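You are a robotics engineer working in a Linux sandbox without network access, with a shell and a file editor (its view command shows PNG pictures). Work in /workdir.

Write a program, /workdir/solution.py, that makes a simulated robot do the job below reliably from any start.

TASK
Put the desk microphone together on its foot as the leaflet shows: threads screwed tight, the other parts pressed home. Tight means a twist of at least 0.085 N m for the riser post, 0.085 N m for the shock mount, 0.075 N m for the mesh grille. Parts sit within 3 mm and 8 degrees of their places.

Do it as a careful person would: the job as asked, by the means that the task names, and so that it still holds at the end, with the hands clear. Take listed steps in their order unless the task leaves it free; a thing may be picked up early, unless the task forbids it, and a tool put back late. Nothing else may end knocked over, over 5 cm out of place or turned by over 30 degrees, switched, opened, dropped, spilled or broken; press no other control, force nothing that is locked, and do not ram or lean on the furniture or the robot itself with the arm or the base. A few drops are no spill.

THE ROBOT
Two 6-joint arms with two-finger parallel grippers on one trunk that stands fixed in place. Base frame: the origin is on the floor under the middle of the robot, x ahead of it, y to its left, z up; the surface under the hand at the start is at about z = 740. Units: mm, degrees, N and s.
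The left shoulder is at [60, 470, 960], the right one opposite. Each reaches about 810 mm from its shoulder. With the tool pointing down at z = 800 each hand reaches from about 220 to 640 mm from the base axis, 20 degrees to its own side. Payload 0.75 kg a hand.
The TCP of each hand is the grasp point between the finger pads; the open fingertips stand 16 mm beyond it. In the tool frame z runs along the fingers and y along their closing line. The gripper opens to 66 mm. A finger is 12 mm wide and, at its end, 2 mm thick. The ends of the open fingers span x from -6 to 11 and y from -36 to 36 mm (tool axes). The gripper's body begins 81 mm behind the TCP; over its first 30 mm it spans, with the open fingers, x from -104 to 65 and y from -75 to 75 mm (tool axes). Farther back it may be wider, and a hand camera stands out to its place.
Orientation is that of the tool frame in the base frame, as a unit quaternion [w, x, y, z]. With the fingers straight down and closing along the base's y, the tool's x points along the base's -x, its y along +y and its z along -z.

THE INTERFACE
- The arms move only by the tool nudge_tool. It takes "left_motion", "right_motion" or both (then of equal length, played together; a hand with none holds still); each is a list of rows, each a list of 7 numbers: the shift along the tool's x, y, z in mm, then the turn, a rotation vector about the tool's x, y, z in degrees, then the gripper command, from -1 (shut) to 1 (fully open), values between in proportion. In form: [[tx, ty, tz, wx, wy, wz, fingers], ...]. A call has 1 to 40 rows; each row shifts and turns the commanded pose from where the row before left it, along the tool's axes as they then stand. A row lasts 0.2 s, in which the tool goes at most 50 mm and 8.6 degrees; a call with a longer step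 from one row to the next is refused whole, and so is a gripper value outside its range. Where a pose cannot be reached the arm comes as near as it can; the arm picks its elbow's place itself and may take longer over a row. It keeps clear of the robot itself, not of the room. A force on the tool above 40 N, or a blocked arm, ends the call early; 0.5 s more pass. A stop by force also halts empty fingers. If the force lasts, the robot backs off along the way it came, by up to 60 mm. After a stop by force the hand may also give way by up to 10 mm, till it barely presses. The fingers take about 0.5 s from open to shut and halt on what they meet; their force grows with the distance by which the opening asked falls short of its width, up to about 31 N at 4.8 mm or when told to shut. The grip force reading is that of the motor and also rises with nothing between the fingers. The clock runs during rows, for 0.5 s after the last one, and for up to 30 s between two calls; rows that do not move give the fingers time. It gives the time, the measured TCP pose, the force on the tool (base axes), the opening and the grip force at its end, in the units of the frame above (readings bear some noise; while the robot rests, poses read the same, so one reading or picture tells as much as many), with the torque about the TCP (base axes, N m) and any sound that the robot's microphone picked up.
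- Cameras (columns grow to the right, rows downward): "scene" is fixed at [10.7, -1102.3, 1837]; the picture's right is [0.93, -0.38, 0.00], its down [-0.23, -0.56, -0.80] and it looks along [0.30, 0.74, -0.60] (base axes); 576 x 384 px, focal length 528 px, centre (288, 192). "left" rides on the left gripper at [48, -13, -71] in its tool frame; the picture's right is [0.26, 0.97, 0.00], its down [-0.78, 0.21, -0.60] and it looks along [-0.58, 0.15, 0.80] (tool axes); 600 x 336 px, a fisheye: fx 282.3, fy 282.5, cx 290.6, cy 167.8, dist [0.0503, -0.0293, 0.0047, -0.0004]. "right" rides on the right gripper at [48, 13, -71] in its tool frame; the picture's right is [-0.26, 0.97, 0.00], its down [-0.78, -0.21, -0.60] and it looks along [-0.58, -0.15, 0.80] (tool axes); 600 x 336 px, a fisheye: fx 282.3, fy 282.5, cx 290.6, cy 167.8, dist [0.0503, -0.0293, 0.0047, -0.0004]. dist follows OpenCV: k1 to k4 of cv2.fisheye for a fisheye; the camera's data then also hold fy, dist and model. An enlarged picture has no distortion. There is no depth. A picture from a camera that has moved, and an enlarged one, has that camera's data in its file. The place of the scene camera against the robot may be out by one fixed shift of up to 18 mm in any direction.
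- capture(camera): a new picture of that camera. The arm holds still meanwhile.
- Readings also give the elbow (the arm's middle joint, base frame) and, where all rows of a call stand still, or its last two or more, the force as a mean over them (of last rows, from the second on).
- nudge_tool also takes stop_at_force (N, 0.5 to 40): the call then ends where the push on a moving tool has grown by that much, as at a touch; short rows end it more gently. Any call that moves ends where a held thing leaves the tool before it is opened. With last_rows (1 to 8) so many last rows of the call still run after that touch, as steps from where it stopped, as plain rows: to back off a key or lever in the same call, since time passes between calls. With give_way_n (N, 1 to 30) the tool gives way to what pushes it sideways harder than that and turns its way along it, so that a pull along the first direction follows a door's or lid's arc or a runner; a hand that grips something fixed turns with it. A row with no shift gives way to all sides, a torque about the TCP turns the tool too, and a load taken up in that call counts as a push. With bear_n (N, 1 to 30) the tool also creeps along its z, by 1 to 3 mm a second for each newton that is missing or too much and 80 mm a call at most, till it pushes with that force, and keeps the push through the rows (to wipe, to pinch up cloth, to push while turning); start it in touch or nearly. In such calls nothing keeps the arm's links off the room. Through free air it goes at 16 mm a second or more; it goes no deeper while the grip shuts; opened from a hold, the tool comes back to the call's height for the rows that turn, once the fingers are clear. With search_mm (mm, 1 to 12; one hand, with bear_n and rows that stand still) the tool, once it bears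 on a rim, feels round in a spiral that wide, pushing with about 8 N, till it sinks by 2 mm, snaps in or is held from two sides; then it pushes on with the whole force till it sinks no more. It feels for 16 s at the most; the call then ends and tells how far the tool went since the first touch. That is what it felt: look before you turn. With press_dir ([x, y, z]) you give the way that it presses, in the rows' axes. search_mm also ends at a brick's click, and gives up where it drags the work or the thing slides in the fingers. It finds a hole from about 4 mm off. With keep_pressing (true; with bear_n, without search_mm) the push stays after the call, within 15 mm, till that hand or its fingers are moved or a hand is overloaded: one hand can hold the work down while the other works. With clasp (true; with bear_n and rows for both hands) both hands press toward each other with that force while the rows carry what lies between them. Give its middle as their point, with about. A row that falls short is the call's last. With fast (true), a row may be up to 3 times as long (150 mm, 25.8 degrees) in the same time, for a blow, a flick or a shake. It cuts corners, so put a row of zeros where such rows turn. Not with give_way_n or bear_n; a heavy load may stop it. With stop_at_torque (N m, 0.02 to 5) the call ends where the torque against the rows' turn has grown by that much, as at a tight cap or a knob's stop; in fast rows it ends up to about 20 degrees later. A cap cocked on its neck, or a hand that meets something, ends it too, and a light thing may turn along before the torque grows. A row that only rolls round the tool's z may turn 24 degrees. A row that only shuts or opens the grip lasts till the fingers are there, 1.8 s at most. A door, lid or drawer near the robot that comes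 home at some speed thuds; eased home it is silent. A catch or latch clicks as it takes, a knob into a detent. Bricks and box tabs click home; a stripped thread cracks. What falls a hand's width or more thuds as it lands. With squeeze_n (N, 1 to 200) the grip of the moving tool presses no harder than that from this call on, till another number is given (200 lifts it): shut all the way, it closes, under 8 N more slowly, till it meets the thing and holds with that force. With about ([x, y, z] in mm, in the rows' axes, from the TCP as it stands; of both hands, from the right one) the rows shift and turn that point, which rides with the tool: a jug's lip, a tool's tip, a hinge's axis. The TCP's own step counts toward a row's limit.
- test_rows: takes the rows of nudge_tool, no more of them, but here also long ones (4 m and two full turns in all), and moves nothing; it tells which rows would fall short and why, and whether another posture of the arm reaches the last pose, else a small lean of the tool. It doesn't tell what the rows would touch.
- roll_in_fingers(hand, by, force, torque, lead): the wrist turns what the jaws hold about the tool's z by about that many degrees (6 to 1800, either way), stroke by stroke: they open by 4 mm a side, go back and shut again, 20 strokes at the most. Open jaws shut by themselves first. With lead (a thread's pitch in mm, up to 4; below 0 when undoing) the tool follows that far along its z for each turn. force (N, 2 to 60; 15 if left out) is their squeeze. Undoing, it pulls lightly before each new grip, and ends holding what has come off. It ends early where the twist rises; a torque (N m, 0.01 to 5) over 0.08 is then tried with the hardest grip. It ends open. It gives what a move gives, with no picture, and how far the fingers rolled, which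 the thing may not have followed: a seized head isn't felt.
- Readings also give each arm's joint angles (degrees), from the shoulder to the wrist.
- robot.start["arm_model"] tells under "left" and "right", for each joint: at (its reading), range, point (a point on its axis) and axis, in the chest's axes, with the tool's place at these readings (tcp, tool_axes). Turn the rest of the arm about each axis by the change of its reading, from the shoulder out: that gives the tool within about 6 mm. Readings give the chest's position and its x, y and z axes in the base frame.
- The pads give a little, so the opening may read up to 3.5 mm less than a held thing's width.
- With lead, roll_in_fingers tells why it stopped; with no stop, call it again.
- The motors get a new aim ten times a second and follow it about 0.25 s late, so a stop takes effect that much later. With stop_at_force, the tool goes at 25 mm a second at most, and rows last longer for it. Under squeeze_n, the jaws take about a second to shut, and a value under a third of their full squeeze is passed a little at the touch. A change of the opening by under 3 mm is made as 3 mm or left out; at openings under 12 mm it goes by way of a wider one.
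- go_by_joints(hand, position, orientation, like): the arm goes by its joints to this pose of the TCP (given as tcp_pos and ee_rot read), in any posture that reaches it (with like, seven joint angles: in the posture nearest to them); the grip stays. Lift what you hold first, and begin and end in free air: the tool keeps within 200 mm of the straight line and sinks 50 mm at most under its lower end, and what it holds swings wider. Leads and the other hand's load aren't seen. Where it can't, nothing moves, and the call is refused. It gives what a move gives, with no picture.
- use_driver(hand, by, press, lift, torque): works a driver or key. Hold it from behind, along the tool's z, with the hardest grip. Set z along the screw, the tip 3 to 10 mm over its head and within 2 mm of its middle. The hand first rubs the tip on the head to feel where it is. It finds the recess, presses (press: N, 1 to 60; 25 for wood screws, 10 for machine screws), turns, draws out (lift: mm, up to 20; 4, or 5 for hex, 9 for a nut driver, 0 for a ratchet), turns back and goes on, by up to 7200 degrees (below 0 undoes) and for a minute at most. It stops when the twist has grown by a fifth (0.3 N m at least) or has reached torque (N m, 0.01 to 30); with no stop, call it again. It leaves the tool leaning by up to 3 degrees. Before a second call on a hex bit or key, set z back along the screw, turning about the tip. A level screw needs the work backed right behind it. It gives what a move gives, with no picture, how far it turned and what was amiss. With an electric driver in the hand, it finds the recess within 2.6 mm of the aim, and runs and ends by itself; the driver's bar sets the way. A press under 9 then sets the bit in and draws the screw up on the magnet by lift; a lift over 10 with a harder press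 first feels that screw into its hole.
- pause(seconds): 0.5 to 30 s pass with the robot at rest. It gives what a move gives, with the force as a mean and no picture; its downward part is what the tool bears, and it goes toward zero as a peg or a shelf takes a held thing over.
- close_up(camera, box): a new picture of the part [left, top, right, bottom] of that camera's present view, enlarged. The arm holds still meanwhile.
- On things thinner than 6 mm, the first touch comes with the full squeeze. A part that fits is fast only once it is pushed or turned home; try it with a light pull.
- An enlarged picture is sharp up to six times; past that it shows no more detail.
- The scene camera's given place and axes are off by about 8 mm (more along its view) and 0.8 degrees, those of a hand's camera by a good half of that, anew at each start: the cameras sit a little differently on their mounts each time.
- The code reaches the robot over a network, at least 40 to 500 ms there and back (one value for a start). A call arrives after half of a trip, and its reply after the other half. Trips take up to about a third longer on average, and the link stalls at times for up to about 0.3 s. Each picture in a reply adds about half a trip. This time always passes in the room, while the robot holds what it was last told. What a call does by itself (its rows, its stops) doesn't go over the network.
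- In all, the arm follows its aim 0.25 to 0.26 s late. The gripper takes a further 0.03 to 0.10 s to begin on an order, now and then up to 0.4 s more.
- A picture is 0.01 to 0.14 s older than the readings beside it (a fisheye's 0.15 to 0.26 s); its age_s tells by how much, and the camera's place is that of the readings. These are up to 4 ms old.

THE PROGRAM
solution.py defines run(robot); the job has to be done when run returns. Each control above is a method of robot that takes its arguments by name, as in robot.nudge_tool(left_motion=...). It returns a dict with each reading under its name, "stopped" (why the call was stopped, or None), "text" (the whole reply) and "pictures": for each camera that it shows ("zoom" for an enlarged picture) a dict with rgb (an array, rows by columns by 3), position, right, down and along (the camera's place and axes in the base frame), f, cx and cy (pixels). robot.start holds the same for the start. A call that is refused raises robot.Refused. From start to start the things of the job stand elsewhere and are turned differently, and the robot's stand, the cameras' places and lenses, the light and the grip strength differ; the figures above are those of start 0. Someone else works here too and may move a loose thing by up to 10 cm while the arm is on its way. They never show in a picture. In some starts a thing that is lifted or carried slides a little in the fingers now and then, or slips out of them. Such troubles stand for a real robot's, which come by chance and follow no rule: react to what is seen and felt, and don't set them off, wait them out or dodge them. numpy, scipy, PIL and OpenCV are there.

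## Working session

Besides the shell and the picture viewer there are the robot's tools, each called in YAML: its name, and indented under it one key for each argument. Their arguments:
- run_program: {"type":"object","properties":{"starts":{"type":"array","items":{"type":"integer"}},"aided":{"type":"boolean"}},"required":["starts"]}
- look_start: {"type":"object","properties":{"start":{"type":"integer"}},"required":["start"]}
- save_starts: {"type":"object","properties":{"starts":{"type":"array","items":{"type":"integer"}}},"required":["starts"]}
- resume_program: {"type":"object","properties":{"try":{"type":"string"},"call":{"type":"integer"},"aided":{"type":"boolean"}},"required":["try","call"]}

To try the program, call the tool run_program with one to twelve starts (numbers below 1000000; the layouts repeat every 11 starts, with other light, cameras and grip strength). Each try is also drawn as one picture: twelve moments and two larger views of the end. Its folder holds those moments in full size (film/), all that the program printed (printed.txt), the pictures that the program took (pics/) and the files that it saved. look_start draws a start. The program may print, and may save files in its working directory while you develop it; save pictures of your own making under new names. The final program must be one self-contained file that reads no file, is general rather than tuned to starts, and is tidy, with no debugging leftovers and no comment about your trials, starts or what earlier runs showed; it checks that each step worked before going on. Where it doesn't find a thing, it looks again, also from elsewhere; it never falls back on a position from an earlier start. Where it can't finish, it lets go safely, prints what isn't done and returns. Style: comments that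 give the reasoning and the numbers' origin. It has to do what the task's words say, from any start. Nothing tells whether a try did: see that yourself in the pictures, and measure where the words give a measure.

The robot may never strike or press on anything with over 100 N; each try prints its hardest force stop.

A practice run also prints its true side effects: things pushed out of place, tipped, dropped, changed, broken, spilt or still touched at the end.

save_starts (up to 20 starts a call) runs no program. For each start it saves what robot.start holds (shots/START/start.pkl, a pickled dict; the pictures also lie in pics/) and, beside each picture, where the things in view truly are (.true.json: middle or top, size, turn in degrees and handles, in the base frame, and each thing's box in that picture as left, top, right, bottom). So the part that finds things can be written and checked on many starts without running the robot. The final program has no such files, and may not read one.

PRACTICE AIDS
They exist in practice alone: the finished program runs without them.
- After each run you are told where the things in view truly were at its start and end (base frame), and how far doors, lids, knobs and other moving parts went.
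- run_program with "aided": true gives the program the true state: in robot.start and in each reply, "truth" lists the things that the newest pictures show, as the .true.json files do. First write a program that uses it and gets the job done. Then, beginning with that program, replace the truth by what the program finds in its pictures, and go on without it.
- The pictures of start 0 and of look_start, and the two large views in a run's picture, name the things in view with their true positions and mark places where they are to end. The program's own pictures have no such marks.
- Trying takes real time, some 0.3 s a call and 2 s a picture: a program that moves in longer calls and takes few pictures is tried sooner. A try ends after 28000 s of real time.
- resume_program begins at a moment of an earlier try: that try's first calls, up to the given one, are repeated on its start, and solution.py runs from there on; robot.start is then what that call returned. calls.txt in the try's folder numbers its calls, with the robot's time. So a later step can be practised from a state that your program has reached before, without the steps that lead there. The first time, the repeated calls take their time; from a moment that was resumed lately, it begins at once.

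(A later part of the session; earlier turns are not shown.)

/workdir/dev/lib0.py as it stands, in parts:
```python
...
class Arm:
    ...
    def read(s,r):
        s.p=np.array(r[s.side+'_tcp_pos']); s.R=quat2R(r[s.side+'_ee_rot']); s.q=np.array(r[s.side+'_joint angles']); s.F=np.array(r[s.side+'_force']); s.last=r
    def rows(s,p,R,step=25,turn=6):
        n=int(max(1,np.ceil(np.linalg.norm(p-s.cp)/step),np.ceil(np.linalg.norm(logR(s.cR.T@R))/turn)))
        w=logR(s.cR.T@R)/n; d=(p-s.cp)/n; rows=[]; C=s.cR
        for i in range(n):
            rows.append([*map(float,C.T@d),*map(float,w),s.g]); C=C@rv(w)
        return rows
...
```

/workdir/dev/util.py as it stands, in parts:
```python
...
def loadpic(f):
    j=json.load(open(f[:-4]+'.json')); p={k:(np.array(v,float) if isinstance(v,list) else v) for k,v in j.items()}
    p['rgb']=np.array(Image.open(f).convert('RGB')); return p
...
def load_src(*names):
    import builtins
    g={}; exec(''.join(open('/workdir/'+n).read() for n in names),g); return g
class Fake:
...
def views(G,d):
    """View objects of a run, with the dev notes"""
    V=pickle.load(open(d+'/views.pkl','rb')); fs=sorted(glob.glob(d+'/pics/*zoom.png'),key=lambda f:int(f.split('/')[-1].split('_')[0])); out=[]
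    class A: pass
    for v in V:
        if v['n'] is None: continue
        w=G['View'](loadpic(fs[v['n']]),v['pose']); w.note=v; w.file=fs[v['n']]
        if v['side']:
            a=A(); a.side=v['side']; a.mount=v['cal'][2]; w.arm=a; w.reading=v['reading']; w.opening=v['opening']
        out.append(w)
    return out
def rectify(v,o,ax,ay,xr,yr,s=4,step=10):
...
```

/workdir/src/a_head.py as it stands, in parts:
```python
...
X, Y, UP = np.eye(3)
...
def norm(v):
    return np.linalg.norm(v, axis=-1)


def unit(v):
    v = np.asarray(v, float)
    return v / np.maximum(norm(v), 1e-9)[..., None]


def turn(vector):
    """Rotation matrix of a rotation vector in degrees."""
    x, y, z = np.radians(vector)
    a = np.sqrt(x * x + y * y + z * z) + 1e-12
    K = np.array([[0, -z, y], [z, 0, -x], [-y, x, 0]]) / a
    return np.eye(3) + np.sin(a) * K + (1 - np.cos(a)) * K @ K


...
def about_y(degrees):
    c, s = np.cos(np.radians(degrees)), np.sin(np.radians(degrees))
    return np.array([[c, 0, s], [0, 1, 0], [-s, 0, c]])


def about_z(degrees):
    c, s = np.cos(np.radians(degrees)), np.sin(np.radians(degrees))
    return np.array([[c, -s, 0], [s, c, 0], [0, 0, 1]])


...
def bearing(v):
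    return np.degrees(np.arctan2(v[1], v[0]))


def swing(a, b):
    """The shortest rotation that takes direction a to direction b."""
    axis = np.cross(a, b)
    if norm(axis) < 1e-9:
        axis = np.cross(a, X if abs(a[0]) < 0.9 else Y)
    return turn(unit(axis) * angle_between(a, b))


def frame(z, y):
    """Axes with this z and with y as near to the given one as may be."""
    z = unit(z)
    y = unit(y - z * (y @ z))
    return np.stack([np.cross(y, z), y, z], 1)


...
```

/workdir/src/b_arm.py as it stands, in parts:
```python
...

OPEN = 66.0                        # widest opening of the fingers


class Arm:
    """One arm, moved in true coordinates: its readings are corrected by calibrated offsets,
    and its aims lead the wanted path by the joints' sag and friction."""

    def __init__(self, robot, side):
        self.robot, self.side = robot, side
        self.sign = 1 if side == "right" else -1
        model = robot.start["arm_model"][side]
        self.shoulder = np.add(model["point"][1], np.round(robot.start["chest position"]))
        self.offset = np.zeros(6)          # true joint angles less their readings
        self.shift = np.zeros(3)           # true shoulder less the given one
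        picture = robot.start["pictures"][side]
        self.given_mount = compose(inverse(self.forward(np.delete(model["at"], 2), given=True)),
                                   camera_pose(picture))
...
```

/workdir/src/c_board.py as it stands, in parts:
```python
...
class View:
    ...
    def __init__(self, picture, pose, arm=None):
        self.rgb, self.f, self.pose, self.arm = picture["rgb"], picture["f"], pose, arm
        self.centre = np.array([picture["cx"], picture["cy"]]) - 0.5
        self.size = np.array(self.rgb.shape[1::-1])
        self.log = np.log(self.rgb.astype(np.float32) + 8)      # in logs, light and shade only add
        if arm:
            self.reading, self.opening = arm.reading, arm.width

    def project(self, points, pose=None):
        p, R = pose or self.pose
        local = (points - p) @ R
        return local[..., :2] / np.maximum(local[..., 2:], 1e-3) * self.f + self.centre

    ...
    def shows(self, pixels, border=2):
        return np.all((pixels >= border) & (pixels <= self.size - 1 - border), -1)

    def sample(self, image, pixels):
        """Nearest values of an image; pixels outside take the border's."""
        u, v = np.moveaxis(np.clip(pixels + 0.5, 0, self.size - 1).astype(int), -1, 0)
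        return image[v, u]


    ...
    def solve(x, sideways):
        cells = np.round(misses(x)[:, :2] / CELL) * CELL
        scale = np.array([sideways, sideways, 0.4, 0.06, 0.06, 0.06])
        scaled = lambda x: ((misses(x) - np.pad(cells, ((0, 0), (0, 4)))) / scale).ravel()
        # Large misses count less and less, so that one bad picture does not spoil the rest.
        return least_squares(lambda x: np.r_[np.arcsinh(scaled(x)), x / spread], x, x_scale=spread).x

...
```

View /workdir/m.png

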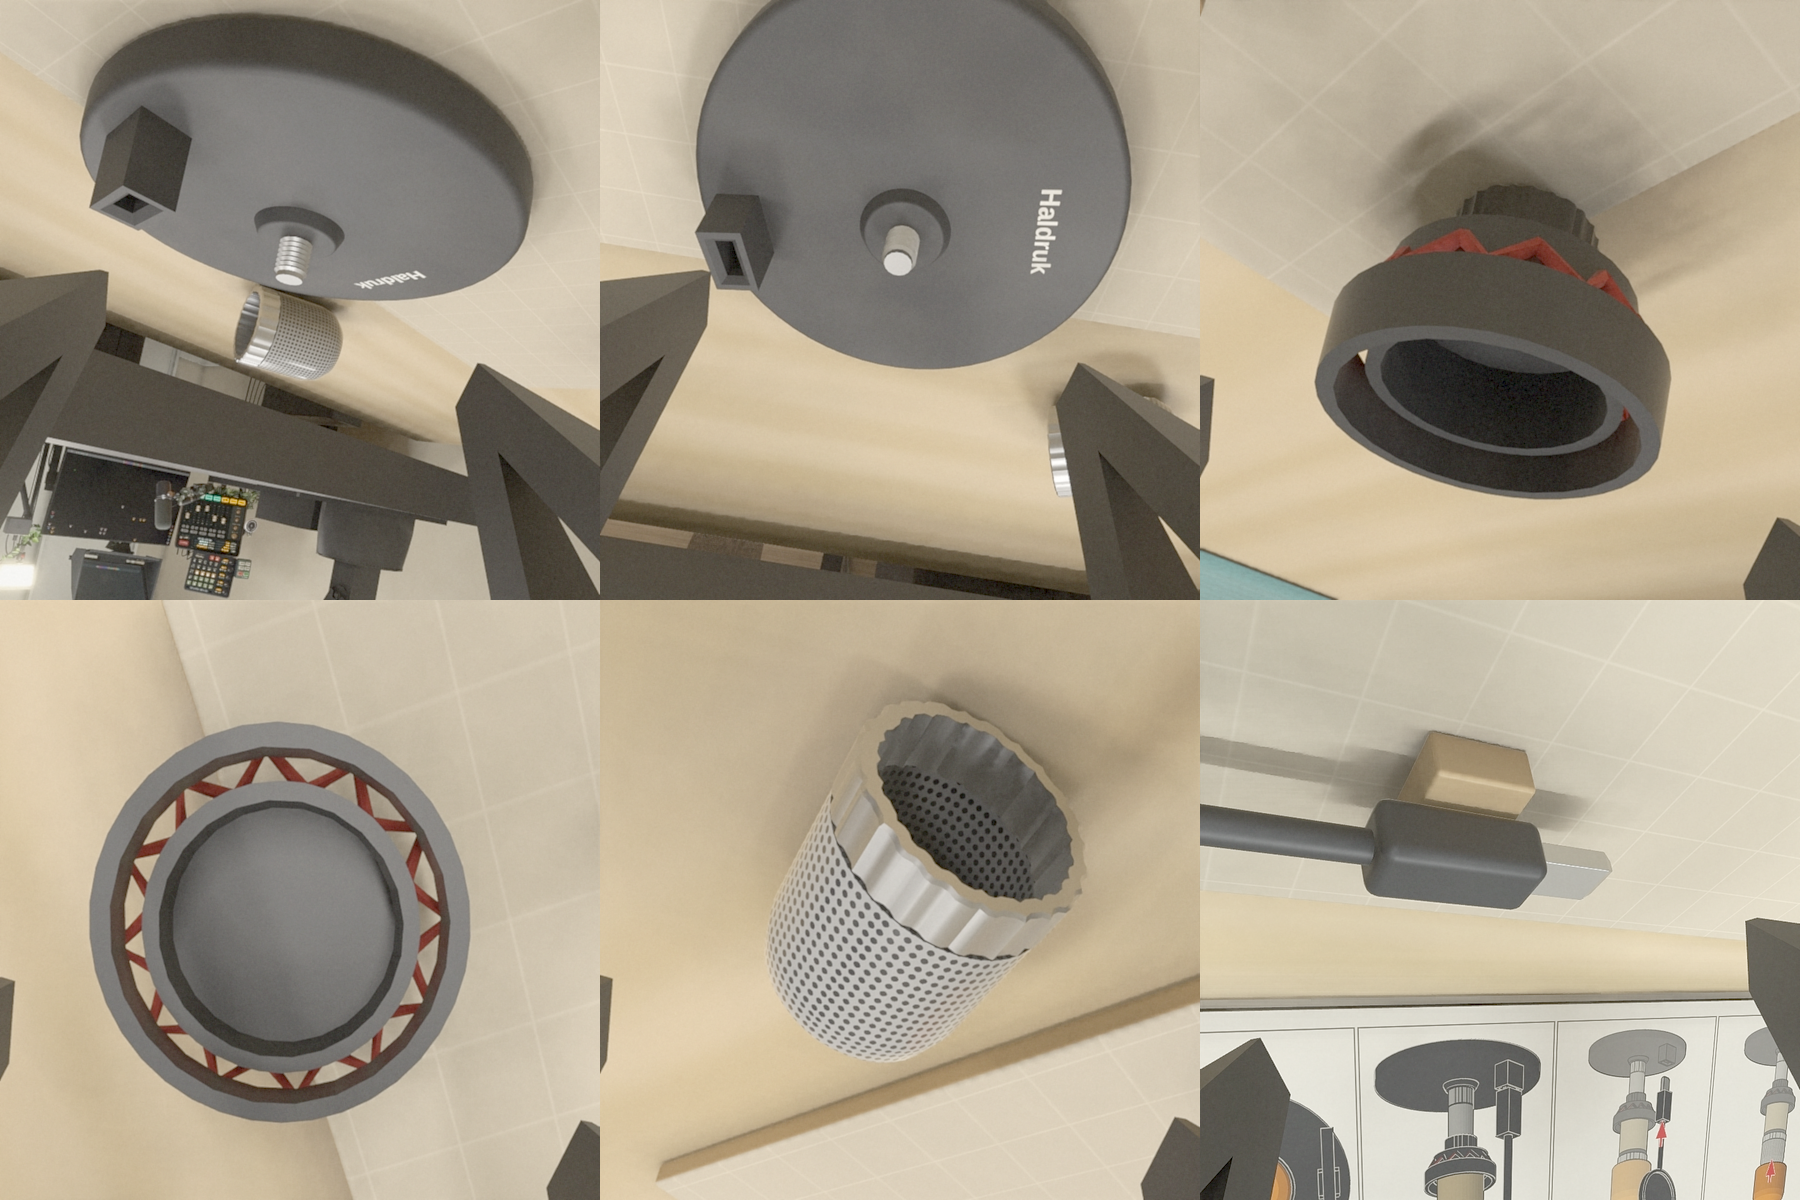

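```bash
cd /workdir; cat > src/d_shapes.py <<'E'
# ---------------------------------------------------------------------------------------------
# Shapes. Each tells how far points are from it, its surface, and its lines as an eye sees them.
# ---------------------------------------------------------------------------------------------

def spaced(a, b, step):
    """Points spread evenly between a and b, off the ends."""
    n = max(1, int(round(norm(np.subtract(b, a)) / step)))
    return a + np.subtract(b, a) * (np.arange(n)[:, None] + 0.5) / n


def around(r, h, angles):
    return np.stack(np.broadcast_arrays(r * np.cos(angles), r * np.sin(angles), h), -1)


def whole_turn(r, step):
    return np.linspace(0, 2 * np.pi, max(6, int(2 * np.pi * r / step)), endpoint=False)


class Lathe:
    """A turned shape. Its profile runs from the bottom out and up to the top; a corner is
    (radius, height, whether it shows as a line, the material from there to the next)."""
    FINE, RIM = 0.25, 12.0           # mm: cell size and margin of the table of distances

    def __init__(self, *profile, place=(np.zeros(3), np.eye(3))):
        self.place = place
        self.corners = np.array([corner[:2] for corner in profile], float)
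        self.lines = self.corners[[bool(corner[2]) for corner in profile]]
        self.materials = [corner[3] for corner in profile]
        self.low = np.array([-self.corners[:, 0].max(), self.corners[:, 1].min()]) - self.RIM
        self.high = self.corners.max(0) + self.RIM
        solid = np.zeros(((self.high - self.low) / self.FINE + 1).astype(int)[::-1], np.uint8)
        section = np.vstack([self.corners, self.corners[::-1] * [-1, 1]])
        cv2.fillPoly(solid, [np.round((section - self.low) / self.FINE).astype(np.int32)], 1)
        self.table = self.FINE * (ndimage.distance_transform_edt(1 - solid) - ndimage.distance_transform_edt(solid))

    def sides(self):
        for a, b, material in zip(self.corners, self.corners[1:], self.materials):
            yield a, b, unit([b[1] - a[1], a[0] - b[0]]), material

    def distance(self, points):
        x, y, h = np.moveaxis((points - self.place[0]) @ self.place[1], -1, 0)
        r = np.hypot(x, y)
        near_r, near_h = np.minimum(r, self.high[0]), np.clip(h, self.low[1], self.high[1])
        return (self.table[((near_h - self.low[1]) / self.FINE).astype(int), ((near_r - self.low[0]) / self.FINE).astype(int)]
                + np.hypot(r - near_r, h - near_h))

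    def surface(self, step):
        for a, b, normal, material in self.sides():
            for r, h in spaced(a, b, step):
                angles = whole_turn(r, step)
                yield (around(r, h, angles) @ self.place[1].T + self.place[0],
                       around(*normal, angles) @ self.place[1].T, material)

    def outline(self, eye, step):
        eye = (eye - self.place[0]) @ self.place[1]
        found = []
        for r, h in self.lines:
            angles = whole_turn(r, min(step, r / 2))
            found.append((around(r, h, angles), around(1, 0, angles + np.pi / 2)))
        for a, b, (outward, upward), _ in self.sides():
            # A side's limbs lie where the line of sight grazes it.
            cosine = (a[0] * outward + upward * (a[1] - eye[2])) / (outward * norm(eye[:2]) + 1e-9)
            if outward > 0.2 and abs(cosine) < 1:
                for angle in np.arctan2(eye[1], eye[0]) + np.arccos(cosine) * np.array([-1, 1]):
                    points = around(*spaced(a, b, step).T, angle)
                    found.append((points, np.tile(around(*unit(b - a), angle), (len(points), 1))))
        points, along = (np.vstack(column) @ self.place[1].T for column in zip(*found))
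        return points + self.place[0], along


class Box:
    """A box between two corners. A hollow one only adds its lines to the shape round it."""

    def __init__(self, low, high, material):
        self.middle, self.half, self.material = np.add(low, high) / 2, np.subtract(high, low) / 2, material

    def distance(self, points):
        beyond = np.abs(points - self.middle) - self.half
        return norm(np.maximum(beyond, 0)) + np.minimum(beyond.max(-1), 0)

    def surface(self, step):
        for axis, side in itertools.product(range(3), (-1, 1)):
            spans = [[side * half] if k == axis else spaced([-half], [half], step)[:, 0] for k, half in enumerate(self.half)]
            points = self.middle + np.array(list(itertools.product(*spans)))
            yield points, np.tile(side * np.eye(3)[axis], (len(points), 1)), self.material

    def outline(self, eye, step):
        found = []
        for axis, i, j in itertools.product(range(3), (-1, 1), (-1, 1)):
            points = spaced(*(self.middle + self.half * np.roll([end, i, j], axis) for end in (-1, 1)), step / 2)
            found.append((points, np.tile(np.eye(3)[axis], (len(points), 1))))
        return tuple(np.vstack(column) for column in zip(*found))


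class Shape:
    """Pieces joined into one rigid thing. Its frame lies in the middle of its lower end, z up."""

    def __init__(self, *pieces, step=3.0):
        self.pieces, self.step = pieces, step
        patches = [patch for piece in pieces for patch in piece.surface(step)]
        self.points, self.normals = (np.vstack([patch[k] for patch in patches]) for k in (0, 1))
        self.materials = np.concatenate([[patch[2]] * len(patch[0]) for patch in patches])
        self.middle = np.array([0, 0, self.points[:, 2].max() / 2])
        self.radius = norm(self.points - self.middle).max()

    def distance(self, points):
        return np.min([piece.distance(points) for piece in self.pieces], 0)

    def seen(self, points, eye):
        """Which points the shape itself does not hide."""
        march = np.geomspace(1.2, 2 * self.radius, 36)[:, None, None]
        return self.distance(points + march * unit(eye - points)).min(0) > -0.5

    def outline(self, eye):
        points, along = (np.vstack(column) for column in zip(*(piece.outline(eye, self.step) for piece in self.pieces)))
        seen = self.seen(points, eye)
        return points[seen], along[seen]
E
cat > src/e_fit.py <<'E'
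def find_edges(view, pixels, across, reach, scale):
    """Edges in the picture across the expected lines: their offsets in pixels, and how clear they
    are from 0 to 1. Reach is in mm, scale in pixels per mm."""
    step = max(0.8, reach * scale / 12)
    offsets = step * np.arange(-14, 15)
    along = across[:, ::-1] * [1, -1]
    spread = max(1.5, 0.6 * scale) * np.linspace(-1.5, 1.5, 4)      # evens out grain and the mesh's holes
    places = pixels[:, None, None] + offsets[:, None, None] * across[:, None, None] + spread[:, None] * along[:, None, None]
    colours = cv2.remap(view.blurred(step), places.reshape(len(pixels), -1, 2).astype(np.float32), None,
                        cv2.INTER_LINEAR, borderMode=cv2.BORDER_REPLICATE).reshape(places.shape[:-1] + (3,)).mean(2)
    change = colours[:, 2:] - colours[:, :-2]
    # Shadows change only the brightness, so a change of hue counts three times as much.
    grey = change.mean(-1, keepdims=True)
    strength = np.sqrt(grey[..., 0] ** 2 + 9 * ((change - grey) ** 2).mean(-1))
    before, here, after = strength[:, :-2], strength[:, 1:-1], strength[:, 2:]
    exact = offsets[2:-2] + step * np.clip((before - after) / (2 * (before + after - 2 * here) - 1e-9), -0.5, 0.5)
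    return exact, (here >= before) * (here > after) * here ** 2 / (here ** 2 + 0.12 ** 2)


def match_lines(shape, pose, view, reach):
    """Pairs the shape's lines with edges in a view. Returns the points, the direction in which each
    is measured, its miss in mm, and how well an edge supports it."""
    eye = view.pose[0]
    points, along = shape.outline((eye - pose[0]) @ pose[1])
    points, along = points @ pose[1].T + pose[0], along @ pose[1].T
    pixels = view.project(points)
    free = view.free(pixels)
    points, along, pixels = points[free], along[free], pixels[free]
    if len(points) < 8:
        return np.zeros((0, 3)), np.zeros((0, 3)), np.zeros(0), np.zeros(0)
    across = unit(view.project(points + along) - pixels)[:, ::-1] * [1, -1]
    way = unit(np.cross(along, points - eye))
    scales = ((view.project(points + way) - pixels) * across).sum(-1)
    scale = np.median(np.abs(scales))
    offsets, clear = find_edges(view, pixels, across, reach, scale)
    weights = clear * np.exp(-0.5 * (offsets / max(0.4 * reach * scale, 0.9)) ** 2)
    miss = (weights ** 2 * offsets).sum(1) / ((weights ** 2).sum(1) + 1e-9) / scales
    return points, way, miss, weights.max(1)


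def fit_pose(shape, pose, views, reaches=(6, 4, 3, 2, 1.5, 1, 1), trust=(10.0, 20.0)):
    """Moves a shape till its lines lie on the edges in the views. Trust is how far the first pose
    may be out, in mm and degrees. Returns the pose and the share of its lines that edges support."""
    prior = np.diag(np.repeat(1 / np.square(trust), 3))
    total = np.zeros(6)
    support = np.zeros(0)
    for reach in reaches:
        middle = pose[0] + pose[1] @ shape.middle
        A, b, support = prior.copy(), -prior @ total, np.zeros(0)
        for view in views:
            points, way, miss, weight = match_lines(shape, pose, view, reach)
            J = np.hstack([way, np.radians(np.cross(points - middle, way))])
            # Errors along a line go together, so a view counts as some 20 measurements. Each is
            # as good as 1/600 of the camera's distance, or as a third of the reach.
            error = np.hypot(norm(middle - view.pose[0]) / 600, reach / 3)
            w = weight * 20 / max(len(points), 60) / error ** 2
            A, b, support = A + J.T @ (J * w[:, None]), b + J.T @ (w * miss), np.r_[support, weight]
        change = np.linalg.solve(A, b)
        total += change
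        R = turn(change[3:]) @ pose[1]
        pose = middle + change[:3] - R @ shape.middle, R
    return pose, support.mean() if len(support) else 0.0
E
python3 - <<'E'
import re
s=open('/workdir/src/c_board.py').read()
s=s.replace('''        if arm:
            self.reading, self.opening = arm.reading, arm.width
''','''        self.blurs = {}
        self.hidden = np.zeros(self.rgb.shape[:2], np.uint8)      # behind the hand's own fingers
        if arm:
            self.reading = arm.reading
            for finger in fingers(arm.width, grown=2.5):
                finger = finger[((finger - arm.mount[0]) @ arm.mount[1])[:, 2] > 8]
                cv2.fillConvexPoly(self.hidden, cv2.convexHull(self.project(finger, arm.mount).astype(np.int32)), 1)
''')
s=s.replace('''    def sample(self, image, pixels):''','''    def free(self, pixels):
        return self.shows(pixels, 4) & (self.sample(self.hidden, pixels) == 0)

    def blurred(self, step):
        """The picture in logs, fit to be read at steps of so many pixels."""
        level = int(np.round(np.log2(step)))
        if level not in self.blurs:
            self.blurs[level] = cv2.GaussianBlur(self.log, (0, 0), 0.7 * 2 ** level)
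        return self.blurs[level]

    def sample(self, image, pixels):''')
open('/workdir/src/c_board.py','w').write(s)
s=open('/workdir/src/b_arm.py').read()
s=s.replace('''OPEN = 66.0                        # widest opening of the fingers
''','''OPEN = 66.0                        # widest opening of the fingers

# A finger, measured with the other hand's camera: at each z of the tool, its span in x, and how
# far its inner and outer faces lie outside the pad.
FINGER = np.array([(16, -4, 8, 0, 2), (0, -8, 12, 0, 9), (-20, -14, 17, 0, 17), (-40, -21, 24, 0, 24),
                   (-58, -27, 35, 6, 28), (-80, -22, 24, 8, 28)], float)


def fingers(opening, grown=0.0):
    """Points on the edges of the two fingers in the tool frame, closer together toward the tips."""
    z = np.array([16, 12, 8, 4, 0, -5, -10, -16, -23, -31, -40, -49, -58, -69, -80.0])
    low, high, inner, outer = (np.interp(-z, -FINGER[:, 0], column) for column in FINGER[:, 1:].T)
    one = np.vstack([np.stack([x, opening / 2 + y, z + grown * (z == 16)], 1)
                     for x in (low - grown, (low + high) / 2, high + grown) for y in (inner - grown, outer + grown)])
    return one, one * [1, -1, 1]
''')
open('/workdir/src/b_arm.py','w').write(s)
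s=open('/workdir/dev/util.py').read()
s=s.replace('''        w=G['View'](loadpic(fs[v['n']]),v['pose']); w.note=v; w.file=fs[v['n']]
        if v['side']:
            a=A(); a.side=v['side']; a.mount=v['cal'][2]; w.arm=a; w.reading=v['reading']; w.opening=v['opening']
''','''        a=None
        if v['side']: a=A(); a.side=v['side']; a.mount=v['cal'][2]; a.reading=v['reading']; a.width=v['opening']
        w=G['View'](loadpic(fs[v['n']]),v['pose'],a); w.note=v; w.file=fs[v['n']]
''')
s+='''
def overlay(v,items,gamma=0.7,col=(0,255,0),mask=True):
    im=(255*(v.rgb[...,::-1]/255.)**gamma).astype(np.uint8).copy()
    if mask:
        c,_=cv2.findContours(v.hidden,cv2.RETR_LIST,cv2.CHAIN_APPROX_SIMPLE); cv2.drawContours(im,c,-1,(255,0,255),1)
    for shape,pose in items:
        pts,_=shape.outline((v.pose[0]-pose[0])@pose[1])
        for u in v.project(pts@pose[1].T+pose[0]):
            if abs(u).max()<5000: cv2.circle(im,(int(u[0]*8),int(u[1]*8)),10,col,-1,cv2.LINE_AA,3)
    return im
def sheet(ims,cols,sc=1,f='/workdir/m.png'):
    H=max(i.shape[0] for i in ims); W=max(i.shape[1] for i in ims)
    ims=[cv2.copyMakeBorder(i,0,H-i.shape[0],0,W-i.shape[1],cv2.BORDER_CONSTANT) for i in ims]
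    while len(ims)%cols: ims.append(ims[0]*0)
    m=np.vstack([np.hstack(ims[i:i+cols]) for i in range(0,len(ims),cols)])
    cv2.imwrite(f,cv2.resize(m,None,fx=sc,fy=sc,interpolation=cv2.INTER_AREA))
'''
open('/workdir/dev/util.py','w').write(s)
E
cat > dev/m1.py <<'E'
import sys; sys.path.insert(0,'dev')
from util import *
G=load_src('src/a_head.py','src/b_arm.py','src/c_board.py','src/d_shapes.py','src/e_fit.py'); globals().update(G)
np.set_printoptions(suppress=True,precision=2,linewidth=200)
P={'stand foot':[(0,0,0),(64,0,0),(65,1,0),(65,10,0),(63,12,0),(12,12,1),(12,16,1),(4.75,16,1),(4.75,31,0),(4,32,1),(0,32,0)],
'riser post':[(0,10,0),(5,10,0),(5,0,1),(10,0,1),(10,13,1),(10,40,1),(4.75,40,1),(4.75,51,0),(4,52,1),(0,52,0)],
'shock mount':[(0,0,0),(12,0,1),(12,14,0),(22,14,1),(22,26,0),(29,26,1),(29,38,1),(26,38,1),(26,27,0),(22,27,0),(22,35,1),(19,35,1),(19,17,1),(0,17,0)],
'microphone body':[(0,0,0),(18,0,0),(19,1,1),(19,58,1),(19,62,1),(17,62,0),(17,70,1),(0,70,0)],
'microphone capsule':[(0,0,0),(5.5,0,1),(5.5,10,0),(13,10,1),(13,28,1),(11,29,1),(11,31,1),(0,31,0)],
'mesh grille':[(0,45,0),(17,35,0),(17,0,1),(20,0,1),(20,10,1),(20,36,0),(18.5,42,0),(14,48,0),(7,51.3,0),(0,52,0)],
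'foam windscreen':[(0,0,0),(26,0,1),(27,2,0),(27,38,0),(25,47,0),(19,55,0),(10,59,0),(0,60,0)]}
def mk(p): return Shape(Lathe(*[(c[0],c[1],c[2],'x') for c in p]),step=2.5)
def first(name,t,off,sh,V):
    c=np.array(t['centre'])+off; best=None
    for yaw in ([0] if t['tilt']<45 else range(0,360,15)):
        R=np.eye(3) if t['tilt']<45 else about_z(yaw)@about_y(90)
        pose,s=fit_pose(sh,(c-R@sh.middle,R),V,(6,4,2))
        if best is None or s>best[1]: best=pose,s
    return fit_pose(sh,best[0],V,(3,2,2,1.5,1.5,1,1))
if __name__=='__main__':
  D={}
  for s in(3,9):
    d=f'runs/008_start{s}'; VV=views(G,d); T={t['name']:t for t in Fake(d).start['truth']}; board=pickle.load(open(f'cal/{s}.pkl','rb'))[0]
    off=np.r_[board[0][:2]-T['beige project board']['centre'][:2],0]
    for name,p in P.items():
        V=[v for v in VV if v.note.get('name')==name]
        if not V: continue
        pose,sc=first(name,T[name],off,mk(p),V); D[s,name]=pose; print(s,name,pose[0],pose[1][:,2],round(sc,2))
  pickle.dump(D,open('/tmp/D.pkl','wb'))
  VV=views(G,'runs/008_start3'); ims=[]
  for name,p in P.items():
    V=[v for v in VV if v.note.get('name')==name]; pose=D[3,name]; ax=pose[1][:,2]
    v=min(V,key=lambda v:abs(unit(v.pose[0]-pose[0]-ax*25)@ax)); side=unit(np.cross(ax,v.pose[0]-pose[0]))
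    ims.append(rectify(v,pose[0],side,ax,(-36,36),(-8,76),7,5))
  sheet(ims,4)
E
time python3 dev/m1.py
```

```text
3 stand foot [421.27 118.4  748.59] [-0.01 -0.    1.  ] 0.32
3 riser post [479.21 347.71 758.2 ] [ 1.   -0.01 -0.  ] 0.38
3 shock mount [390.43 321.08 747.94] [-0.  0.  1.] 0.59
3 microphone body [583.93 325.97 766.82] [ 0.82 -0.57 -0.  ] 0.57
3 microphone capsule [497.74 246.57 747.62] [-0.03 -0.01  1.  ] 0.45
3 mesh grille [318.98  43.25 758.89] [ 0.42 -0.91 -0.  ] 0.49
3 foam windscreen [502.54 -41.13 748.46] [0. 0. 1.] 0.69
9 stand foot [488.   -47.24 748.99] [0. 0. 1.] 0.36
9 riser post [473.96  84.62 757.1 ] [ 0.12 -0.99 -0.01] 0.47
9 shock mount [559.85 191.88 747.44] [ 0. -0.  1.] 0.52
9 microphone body [710.93 193.17 766.5 ] [-0.98 -0.2  -0.  ] 0.5
9 microphone capsule [478.4  236.1  739.37] [-0.01  0.    1.  ] 0.56
9 mesh grille [ 459.06 -176.35  767.52] [ 0.99 -0.12  0.01] 0.57
9 foam windscreen [ 485.82 -281.32  747.61] [-0.   -0.26  0.97] 0.57
real	0m19.232s
user	0m17.225s
sys	0m1.742s
```

View /workdir/m.png

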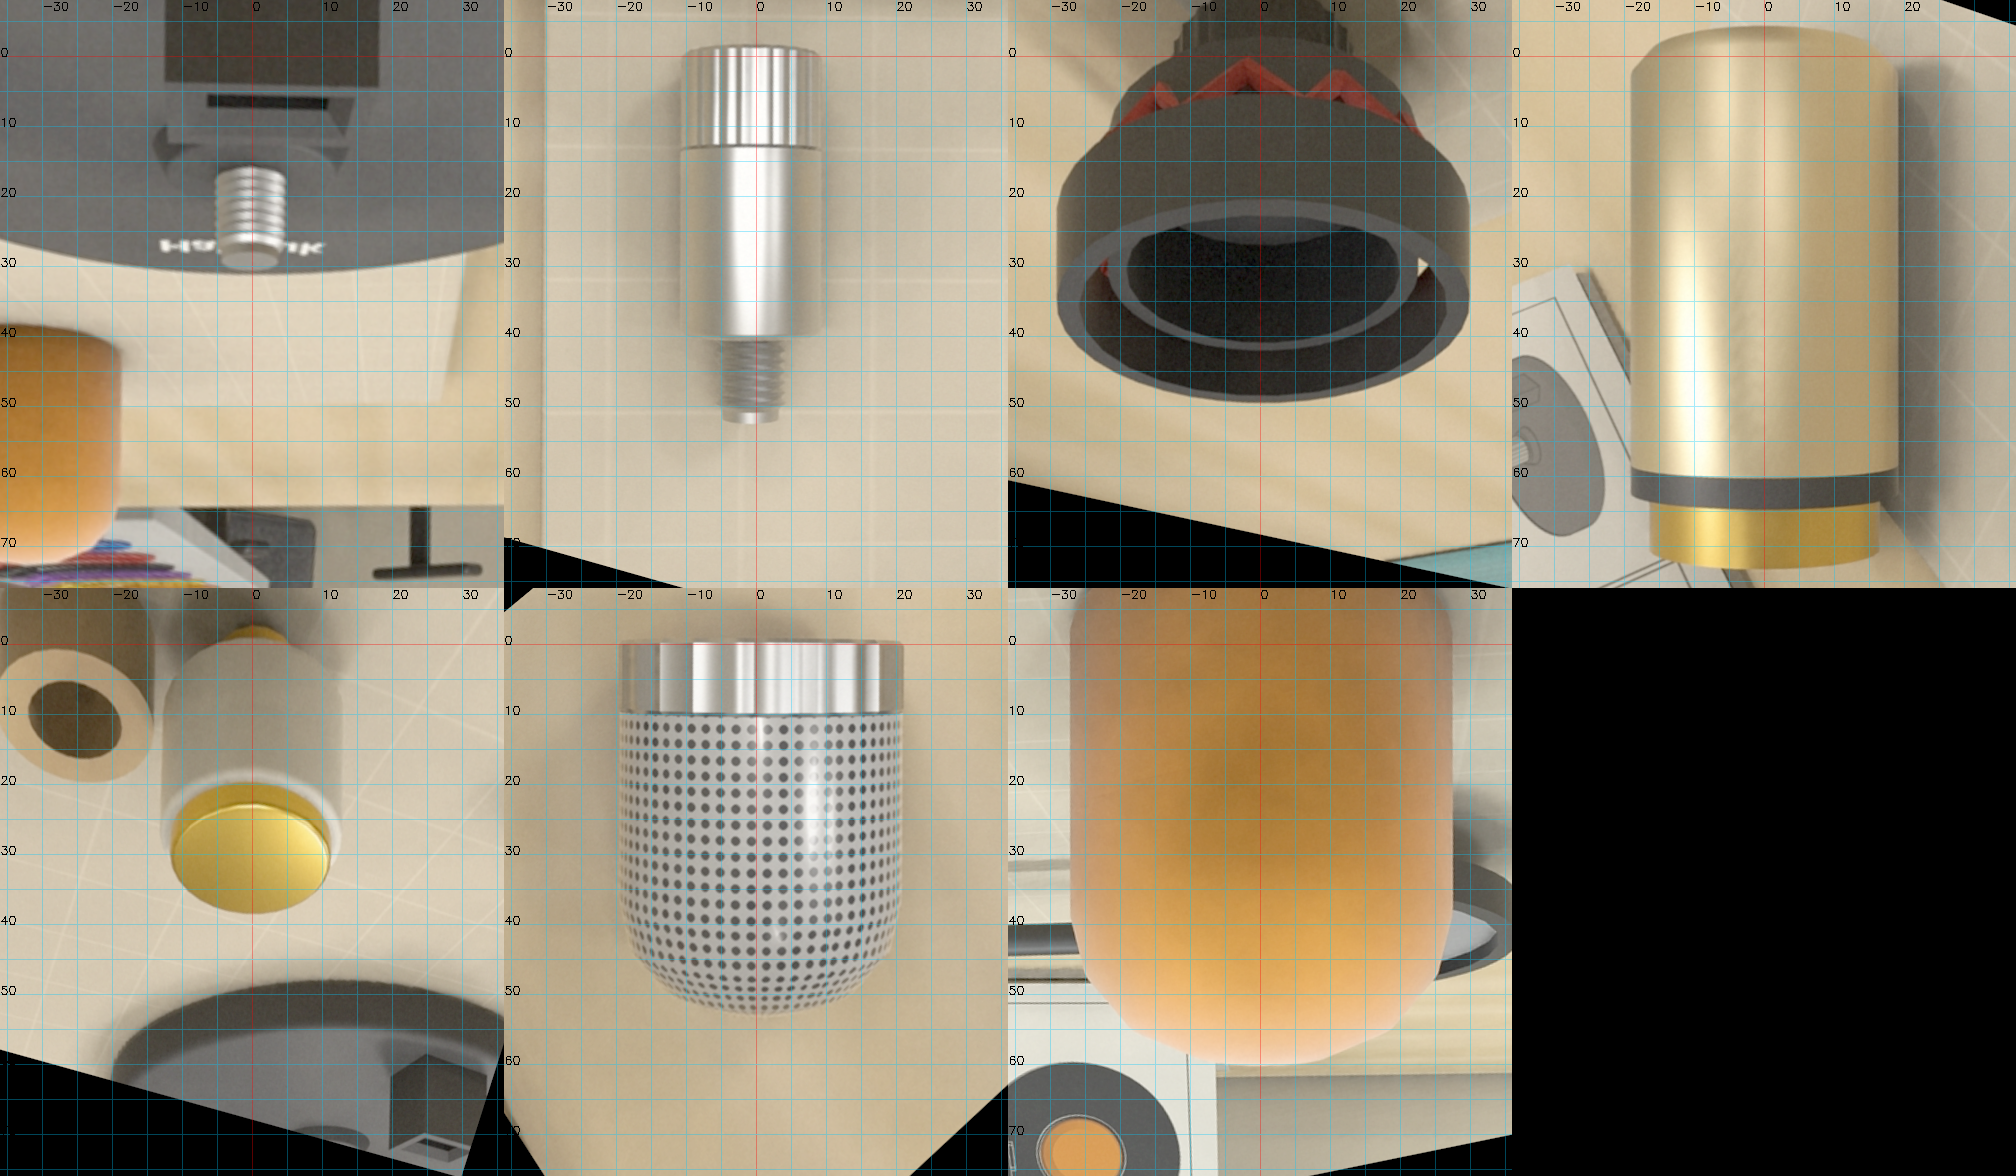

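```bash
cd /workdir; cat > src/f_parts.py <<'E'
# The parts, measured in close pictures of them from several sides.
STUD = [(4.75, 0, 0, "steel"), (4.75, 10, 0, "steel"), (4, 10.2, 0, "steel"), (4, 12, 1, "steel"), (0, 12, 0, "")]


def stud(height):
    return [(r, height + h, *rest) for r, h, *rest in STUD]


SHAPES = {
    "foot": Shape(
        Lathe((0, 0, 0, "black"), (64, 0, 0, "black"), (65, 1, 0, "black"), (65, 11.5, 0, "black"), (64.3, 13.3, 0, "black"),
              (62.5, 14, 0, "black"), (12, 14, 1, "black"), (12, 18, 1, "black"), *stud(18)),
        Box((-9, 44, 14), (9, 55, 32), "black"), step=4),
    "riser": Shape(
        Lathe((0, 12, 0, "black"), (4.9, 12, 0, "black"), (4.9, 0, 1, "steel"), (10, 0, 1, "steel"), (10, 13, 1, "steel"),
              (10, 40, 1, "steel"), *stud(40)), step=2),
    "mount": Shape(
        Lathe((0, 12, 0, "black"), (4.9, 12, 0, "black"), (4.9, 0, 0, "black"), (12, 0, 1, "black"), (12, 14, 0, "black"),
              (22, 14, 1, "black"), (22, 20, 0, "red"), (25, 26, 0, "black"), (29, 26, 1, "black"), (29, 38, 1, "black"), (26, 38, 1, "black"),
              (26, 27, 0, "red"), (22, 27, 0, "black"), (22, 32, 1, "black"), (19.3, 32, 1, "black"), (19.3, 18, 1, "black"), (0, 18, 0, ""))),
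    "body": Shape(
        Lathe((0, 0, 0, "satin"), (17.5, 0, 1, "satin"), (19, 1.5, 0, "satin"), (19, 58, 1, "black"), (19, 62, 1, "black"), (16.3, 62, 0, "gold"),
              (16.3, 70, 1, "gold"), (5.3, 70, 1, "black"), (5.3, 60, 0, "black"), (0, 60, 0, ""))),
    "capsule": Shape(
        Lathe((0, 0, 0, "gold"), (5, 0, 1, "gold"), (5, 10, 0, "white"), (12, 10, 0, "white"), (13, 11, 0, "white"), (13, 27, 0, "white"), (12, 28, 0, "white"),
              (11, 28, 1, "gold"), (11, 31, 1, "gold"), (0, 31, 0, "")), step=2),
    "grille": Shape(
        Lathe((0, 45, 0, "black"), (17, 35, 0, "black"), (17, 0, 1, "steel"), (20, 0, 1, "steel"), (20, 10, 1, "mesh"), (20, 36, 0, "mesh"),
              (18.8, 42, 0, "mesh"), (14.5, 47.8, 0, "mesh"), (7.5, 51, 0, "mesh"), (0, 52, 0, ""))),
    "foam": Shape(
        Lathe((0, 50, 0, "orange"), (19, 40, 0, "orange"), (19, 0, 1, "orange"), (26, 0, 0, "orange"), (27, 2, 0, "orange"), (27, 38, 0, "orange"), (25, 47, 0, "orange"),
              (19, 55, 0, "orange"), (10, 59, 0, "orange"), (0, 60, 0, ""))),
    "filter": Shape(
        Box((-6, -2.3, 0), (6, 2.3, 14), "steel"), Box((-9, -6, 14), (9, 6, 50), "black"),
        Lathe((0, 50, 0, "black"), (4, 50, 0, "black"), (4, 121, 0, "black"), (0, 121, 0, "")),
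        Lathe((0, -2, 0, "black"), (33, -2, 0, "black"), (33, -5, 1, "black"), (38, -5, 1, "black"), (38, 5, 1, "black"), (33, 5, 1, "black"),
              (33, 2, 0, "black"), (0, 2, 0, ""), place=(158 * UP, frame(Y, UP))), step=4),
}
E
cat > dev/m2.py <<'E'
import sys; sys.path.insert(0,'dev')
from util import *
G=load_src('src/a_head.py','src/b_arm.py','src/c_board.py','src/d_shapes.py','src/e_fit.py','src/f_parts.py'); globals().update(G)
np.set_printoptions(suppress=True,precision=2,linewidth=200)
N={'foot':'stand foot','riser':'riser post','mount':'shock mount','body':'microphone body','capsule':'microphone capsule','grille':'mesh grille','foam':'foam windscreen','filter':'pop filter'}
D=pickle.load(open('/tmp/D.pkl','rb')); VV={s:views(G,f'runs/008_start{s}') for s in(3,9)}
for s in(3,9):
    T={t['name']:t for t in Fake(f'runs/008_start{s}').start['truth']}; board=pickle.load(open(f'cal/{s}.pkl','rb'))[0]
    off=np.r_[board[0][:2]-T['beige project board']['centre'][:2],0]
    if (s,'pop filter') not in D:
        R=frame(-Y,UP); D[s,'pop filter']=(T['pop filter']['centre']+off-R@[0,0,98],R)
        p,R=D[s,'stand foot']; D[s,'stand foot']=(p,swing(UP,R[:,2])@about_z(T['stand foot']['yaw']+90))
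for name in sys.argv[1:]:
    sh=SHAPES[name]; rows=[]
    for s in(3,9):
        V=[v for v in VV[s] if v.note.get('name')==N[name]]; pose=D[s,N[name]]
        if name=='foot':
            pose=max((fit_pose(sh,(pose[0],pose[1]@about_z(a)),V,(3,2,1)) for a in(0,90,180,270)),key=lambda r:r[1])[0]
        pose,sc=fit_pose(sh,pose,V,(6,4,3,2,1.5,1,1)); D[s,N[name]]=pose; print(name,s,pose[0],pose[1][:,2],round(bearing(pose[1][:,1]),1),round(sc,2))
        for v in V:
            P,way,miss,w=match_lines(sh,pose,v,2.5); rows.append(((P-pose[0])@pose[1],way@pose[1],miss,w))
    P,way,miss,w=(np.concatenate(c) for c in zip(*rows))
    def ls(J,m,label):
        if m.sum()<4: return
        J=J[m]; x=np.zeros(J.shape[1])
        for k in range(8):
            ww=w[m]/(1+((miss[m]-J@x)/0.4)**2); A=J.T@(J*ww[:,None])+0.2*np.eye(len(x)); x=np.linalg.solve(A,J.T@(ww*miss[m]))
        print('   ',label,x,'n',m.sum(),'w',w[m].mean().round(2))
    for pc in sh.pieces:
        if isinstance(pc,Lathe):
            p=(P-pc.place[0])@pc.place[1]; wy=way@pc.place[1]; r=norm(p[:,:2]); rad=(unit(p[:,:2])*wy[:,:2]).sum(1)
            for c in pc.lines: ls(np.c_[rad,wy[:,2]],norm(np.c_[r,p[:,2]]-c)<1e-3,f'line {c}')
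            for a,b,n,_ in pc.sides():
                d=np.c_[r,p[:,2]]-a; t=d@unit(b-a); ls((rad*n[0]+wy[:,2]*n[1])[:,None],(abs(d@n)<1e-3)&(t>0.01)&(t<norm(b-a)-.01),f'side {a}{b}')
        else:
            d=(P-pc.middle)/pc.half; on=abs(pc.distance(P))<1e-3
            ls(np.c_[way*(d<-.999),way*(d>.999)],on,f'box {pc.middle-pc.half} {pc.middle+pc.half}')
pickle.dump(D,open('/tmp/D.pkl','wb'))
E
python3 dev/m2.py foot riser mount body capsule grille foam filter
```

```text
foot 3 [421.36 118.39 746.95] [-0.01 -0.01  1.  ] 97.1 0.33
foot 9 [487.33 -47.24 747.14] [0.03 0.   1.  ] 90.0 0.29
    line [12. 14.] [-0.16 -0.32] n 81 w 0.41
    line [12. 18.] [0.02 0.23] n 161 w 0.46
    line [ 4. 30.] [0.21 0.01] n 120 w 0.73
    side [64.  0.][65.  1.] [-0.17] n 8 w 0.55
    side [65.  1.][65.  11.5] [-0.1] n 54 w 0.72
    side [65.  11.5][64.3 13.3] [-0.19] n 20 w 0.61
    side [64.3 13.3][62.5 14. ] [-0.12] n 8 w 0.79
    side [62.5 14. ][12. 14.] [-0.39] n 168 w 0.38
    side [12. 14.][12. 18.] [0.07] n 20 w 0.43
    side [ 4.75 18.  ][ 4.75 28.  ] [0.04] n 40 w 0.74
    side [ 4.  28.2][ 4. 30.] [0.19] n 20 w 0.62
    box [-9. 44. 14.] [ 9. 55. 32.] [-0.33  0.03 -0.36  0.25  0.04  0.1 ] n 739 w 0.46
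riser 3 [479.27 347.78 758.  ] [ 1.   -0.01  0.  ] 89.4 0.37
riser 9 [473.95  84.62 757.11] [ 0.12 -0.99 -0.01] 6.9 0.47
    line [4.9 0. ] [ 0.04 -0.14] n 48 w 0.94
    line [10.  0.] [-0.13  0.01] n 207 w 0.64
    line [10. 13.] [0.05 0.28] n 153 w 0.76
    line [10. 40.] [-0.23 -0.34] n 184 w 0.53
    line [ 4. 52.] [ 0.06 -0.31] n 73 w 0.55
    side [10.  0.][10. 13.] [-0.17] n 120 w 0.66
    side [10. 13.][10. 40.] [-0.07] n 280 w 0.59
    side [ 4.75 40.  ][ 4.75 50.  ] [0.02] n 70 w 0.41
    side [ 4.75 50.  ][ 4.  50.2] [-0.25] n 8 w 0.73
    side [ 4.  50.2][ 4. 52.] [-0.17] n 14 w 0.46
mount 3 [390.47 321.1  748.06] [-0.  0.  1.] 90.0 0.69
mount 9 [560.01 191.8  747.55] [-0.  0.  1.] 90.0 0.61
    line [12.  0.] [ 0.11 -0.04] n 71 w 0.82
    line [22. 14.] [-0.19 -0.11] n 132 w 0.79
    line [29. 26.] [-0.12 -0.18] n 225 w 0.9
    line [29. 38.] [-0.1  -0.15] n 600 w 0.88
    line [26. 38.] [-0.22  0.21] n 540 w 0.87
    line [22. 32.] [ 0.21 -0.27] n 357 w 0.88
    line [19.3 32. ] [-0.09  0.26] n 344 w 0.87
    line [19.3 18. ] [ 0.06 -0.59] n 181 w 0.6
    side [12.  0.][12. 14.] [0.17] n 4 w 0.67
    side [29. 26.][29. 38.] [-0.14] n 72 w 0.87
    side [22. 27.][22. 32.] [0.13] n 24 w 0.85
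body 3 [584.11 325.97 766.64] [ 0.82 -0.58  0.  ] 54.8 0.62
body 9 [710.82 193.13 766.67] [-0.98 -0.2  -0.  ] -78.5 0.55
    line [17.5  0. ] [-0.35  0.27] n 151 w 0.62
    line [19. 58.] [0.02 0.  ] n 182 w 0.89
    line [19. 62.] [-0.01 -0.06] n 214 w 0.85
    line [16.3 70. ] [ 0.11 -0.1 ] n 244 w 0.82
    line [ 5.3 70. ] [ 0.45 -0.18] n 60 w 0.8
    side [17.5  0. ][19.   1.5] [-0.76] n 14 w 0.55
    side [19.   1.5][19. 58.] [-0.02] n 380 w 0.71
    side [19. 58.][19. 62.] [-0.11] n 20 w 0.84
    side [16.3 62. ][16.3 70. ] [-0.07] n 46 w 0.86
capsule 3 [497.55 245.98 747.83] [-0.02  0.    1.  ] 90.0 0.56
capsule 9 [478.09 236.15 739.34] [0. 0. 1.] 90.0 0.65
    line [5. 0.] [0.22 1.06] n 46 w 0.65
    line [11. 28.] [-0.04  0.09] n 131 w 0.9
    line [11. 31.] [ 0.12 -0.01] n 340 w 0.89
    side [12. 10.][13. 11.] [0.36] n 4 w 0.96
    side [13. 11.][13. 27.] [-0.08] n 128 w 0.51
    side [11. 28.][11. 31.] [0.13] n 32 w 0.82
grille 3 [319.05  43.23 758.88] [ 0.42 -0.91 -0.  ] 24.6 0.49
grille 9 [ 459.07 -176.33  767.5 ] [ 0.99 -0.12  0.01] 83.3 0.56
    line [17.  0.] [-0.06 -0.03] n 239 w 0.84
    line [20.  0.] [-0.3   0.08] n 334 w 0.66
    line [20. 10.] [-0.09  0.05] n 190 w 0.8
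    side [20.  0.][20. 10.] [-0.05] n 60 w 0.62
    side [20. 10.][20. 36.] [-0.32] n 180 w 0.67
    side [20. 36.][18.8 42. ] [-0.46] n 30 w 0.64
    side [18.8 42. ][14.5 47.8] [-0.24] n 32 w 0.65
    side [14.5 47.8][ 7.5 51. ] [-0.46] n 18 w 0.75
foam 3 [502.54 -41.12 748.31] [0. 0. 1.] 90.0 0.66
foam 9 [ 485.79 -281.24  747.46] [-0.   -0.26  0.97] 90.0 0.59
    side [26.  0.][27.  2.] [0.06] n 12 w 0.78
    side [27.  2.][27. 38.] [-0.08] n 240 w 0.82
    side [27. 38.][25. 47.] [0.15] n 24 w 0.81
    side [25. 47.][19. 55.] [0.1] n 32 w 0.67
    side [19. 55.][10. 59.] [-0.42] n 8 w 0.57
filter 3 [590.25 107.5  763.5 ] [-0.02 -1.    0.  ] 75.3 0.4
filter 9 [639.05 -47.31 764.06] [-0.01 -1.    0.  ] 167.8 0.35
    box [-6.  -2.3  0. ] [ 6.   2.3 14. ] [-0.56  0.53  0.68 -0.65  0.66  0.06] n 339 w 0.64
    box [-9. -6. 14.] [ 9.  6. 50.] [ 0.25  0.33  0.08 -0.85 -0.02  0.35] n 1258 w 0.42
    side [ 4. 50.][  4. 121.] [-0.37] n 440 w 0.71
    line [38. -5.] [-0.47  0.07] n 193 w 0.33
    line [38.  5.] [-0.06 -0.09] n 588 w 0.82
    line [33.  5.] [0.24 0.01] n 510 w 0.71
    side [38. -5.][38.  5.] [-0.18] n 35 w 0.78
```

```bash
cd /workdir; cat > dev/m3.py <<'E'
import sys; sys.path.insert(0,'dev')
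from util import *
G=load_src('src/a_head.py','src/b_arm.py','src/c_board.py','src/d_shapes.py','src/e_fit.py','src/f_parts.py'); globals().update(G)
D=pickle.load(open('/tmp/D.pkl','rb')); VV={s:views(G,f'runs/008_start{s}') for s in(3,9)}
ims=[]
for s,n,k,ii in[(3,'stand foot','foot',(0,4)),(9,'stand foot','foot',(0,1)),(3,'pop filter','filter',(0,1,5,8))]:
    V=[v for v in VV[s] if v.note.get('name')==n]
    for i in ii: ims.append(overlay(V[i],[(SHAPES[k],D[s,n])],0.55))
sheet(ims,4,0.83)
E
python3 dev/m3.py
```

```text
(no output)
```

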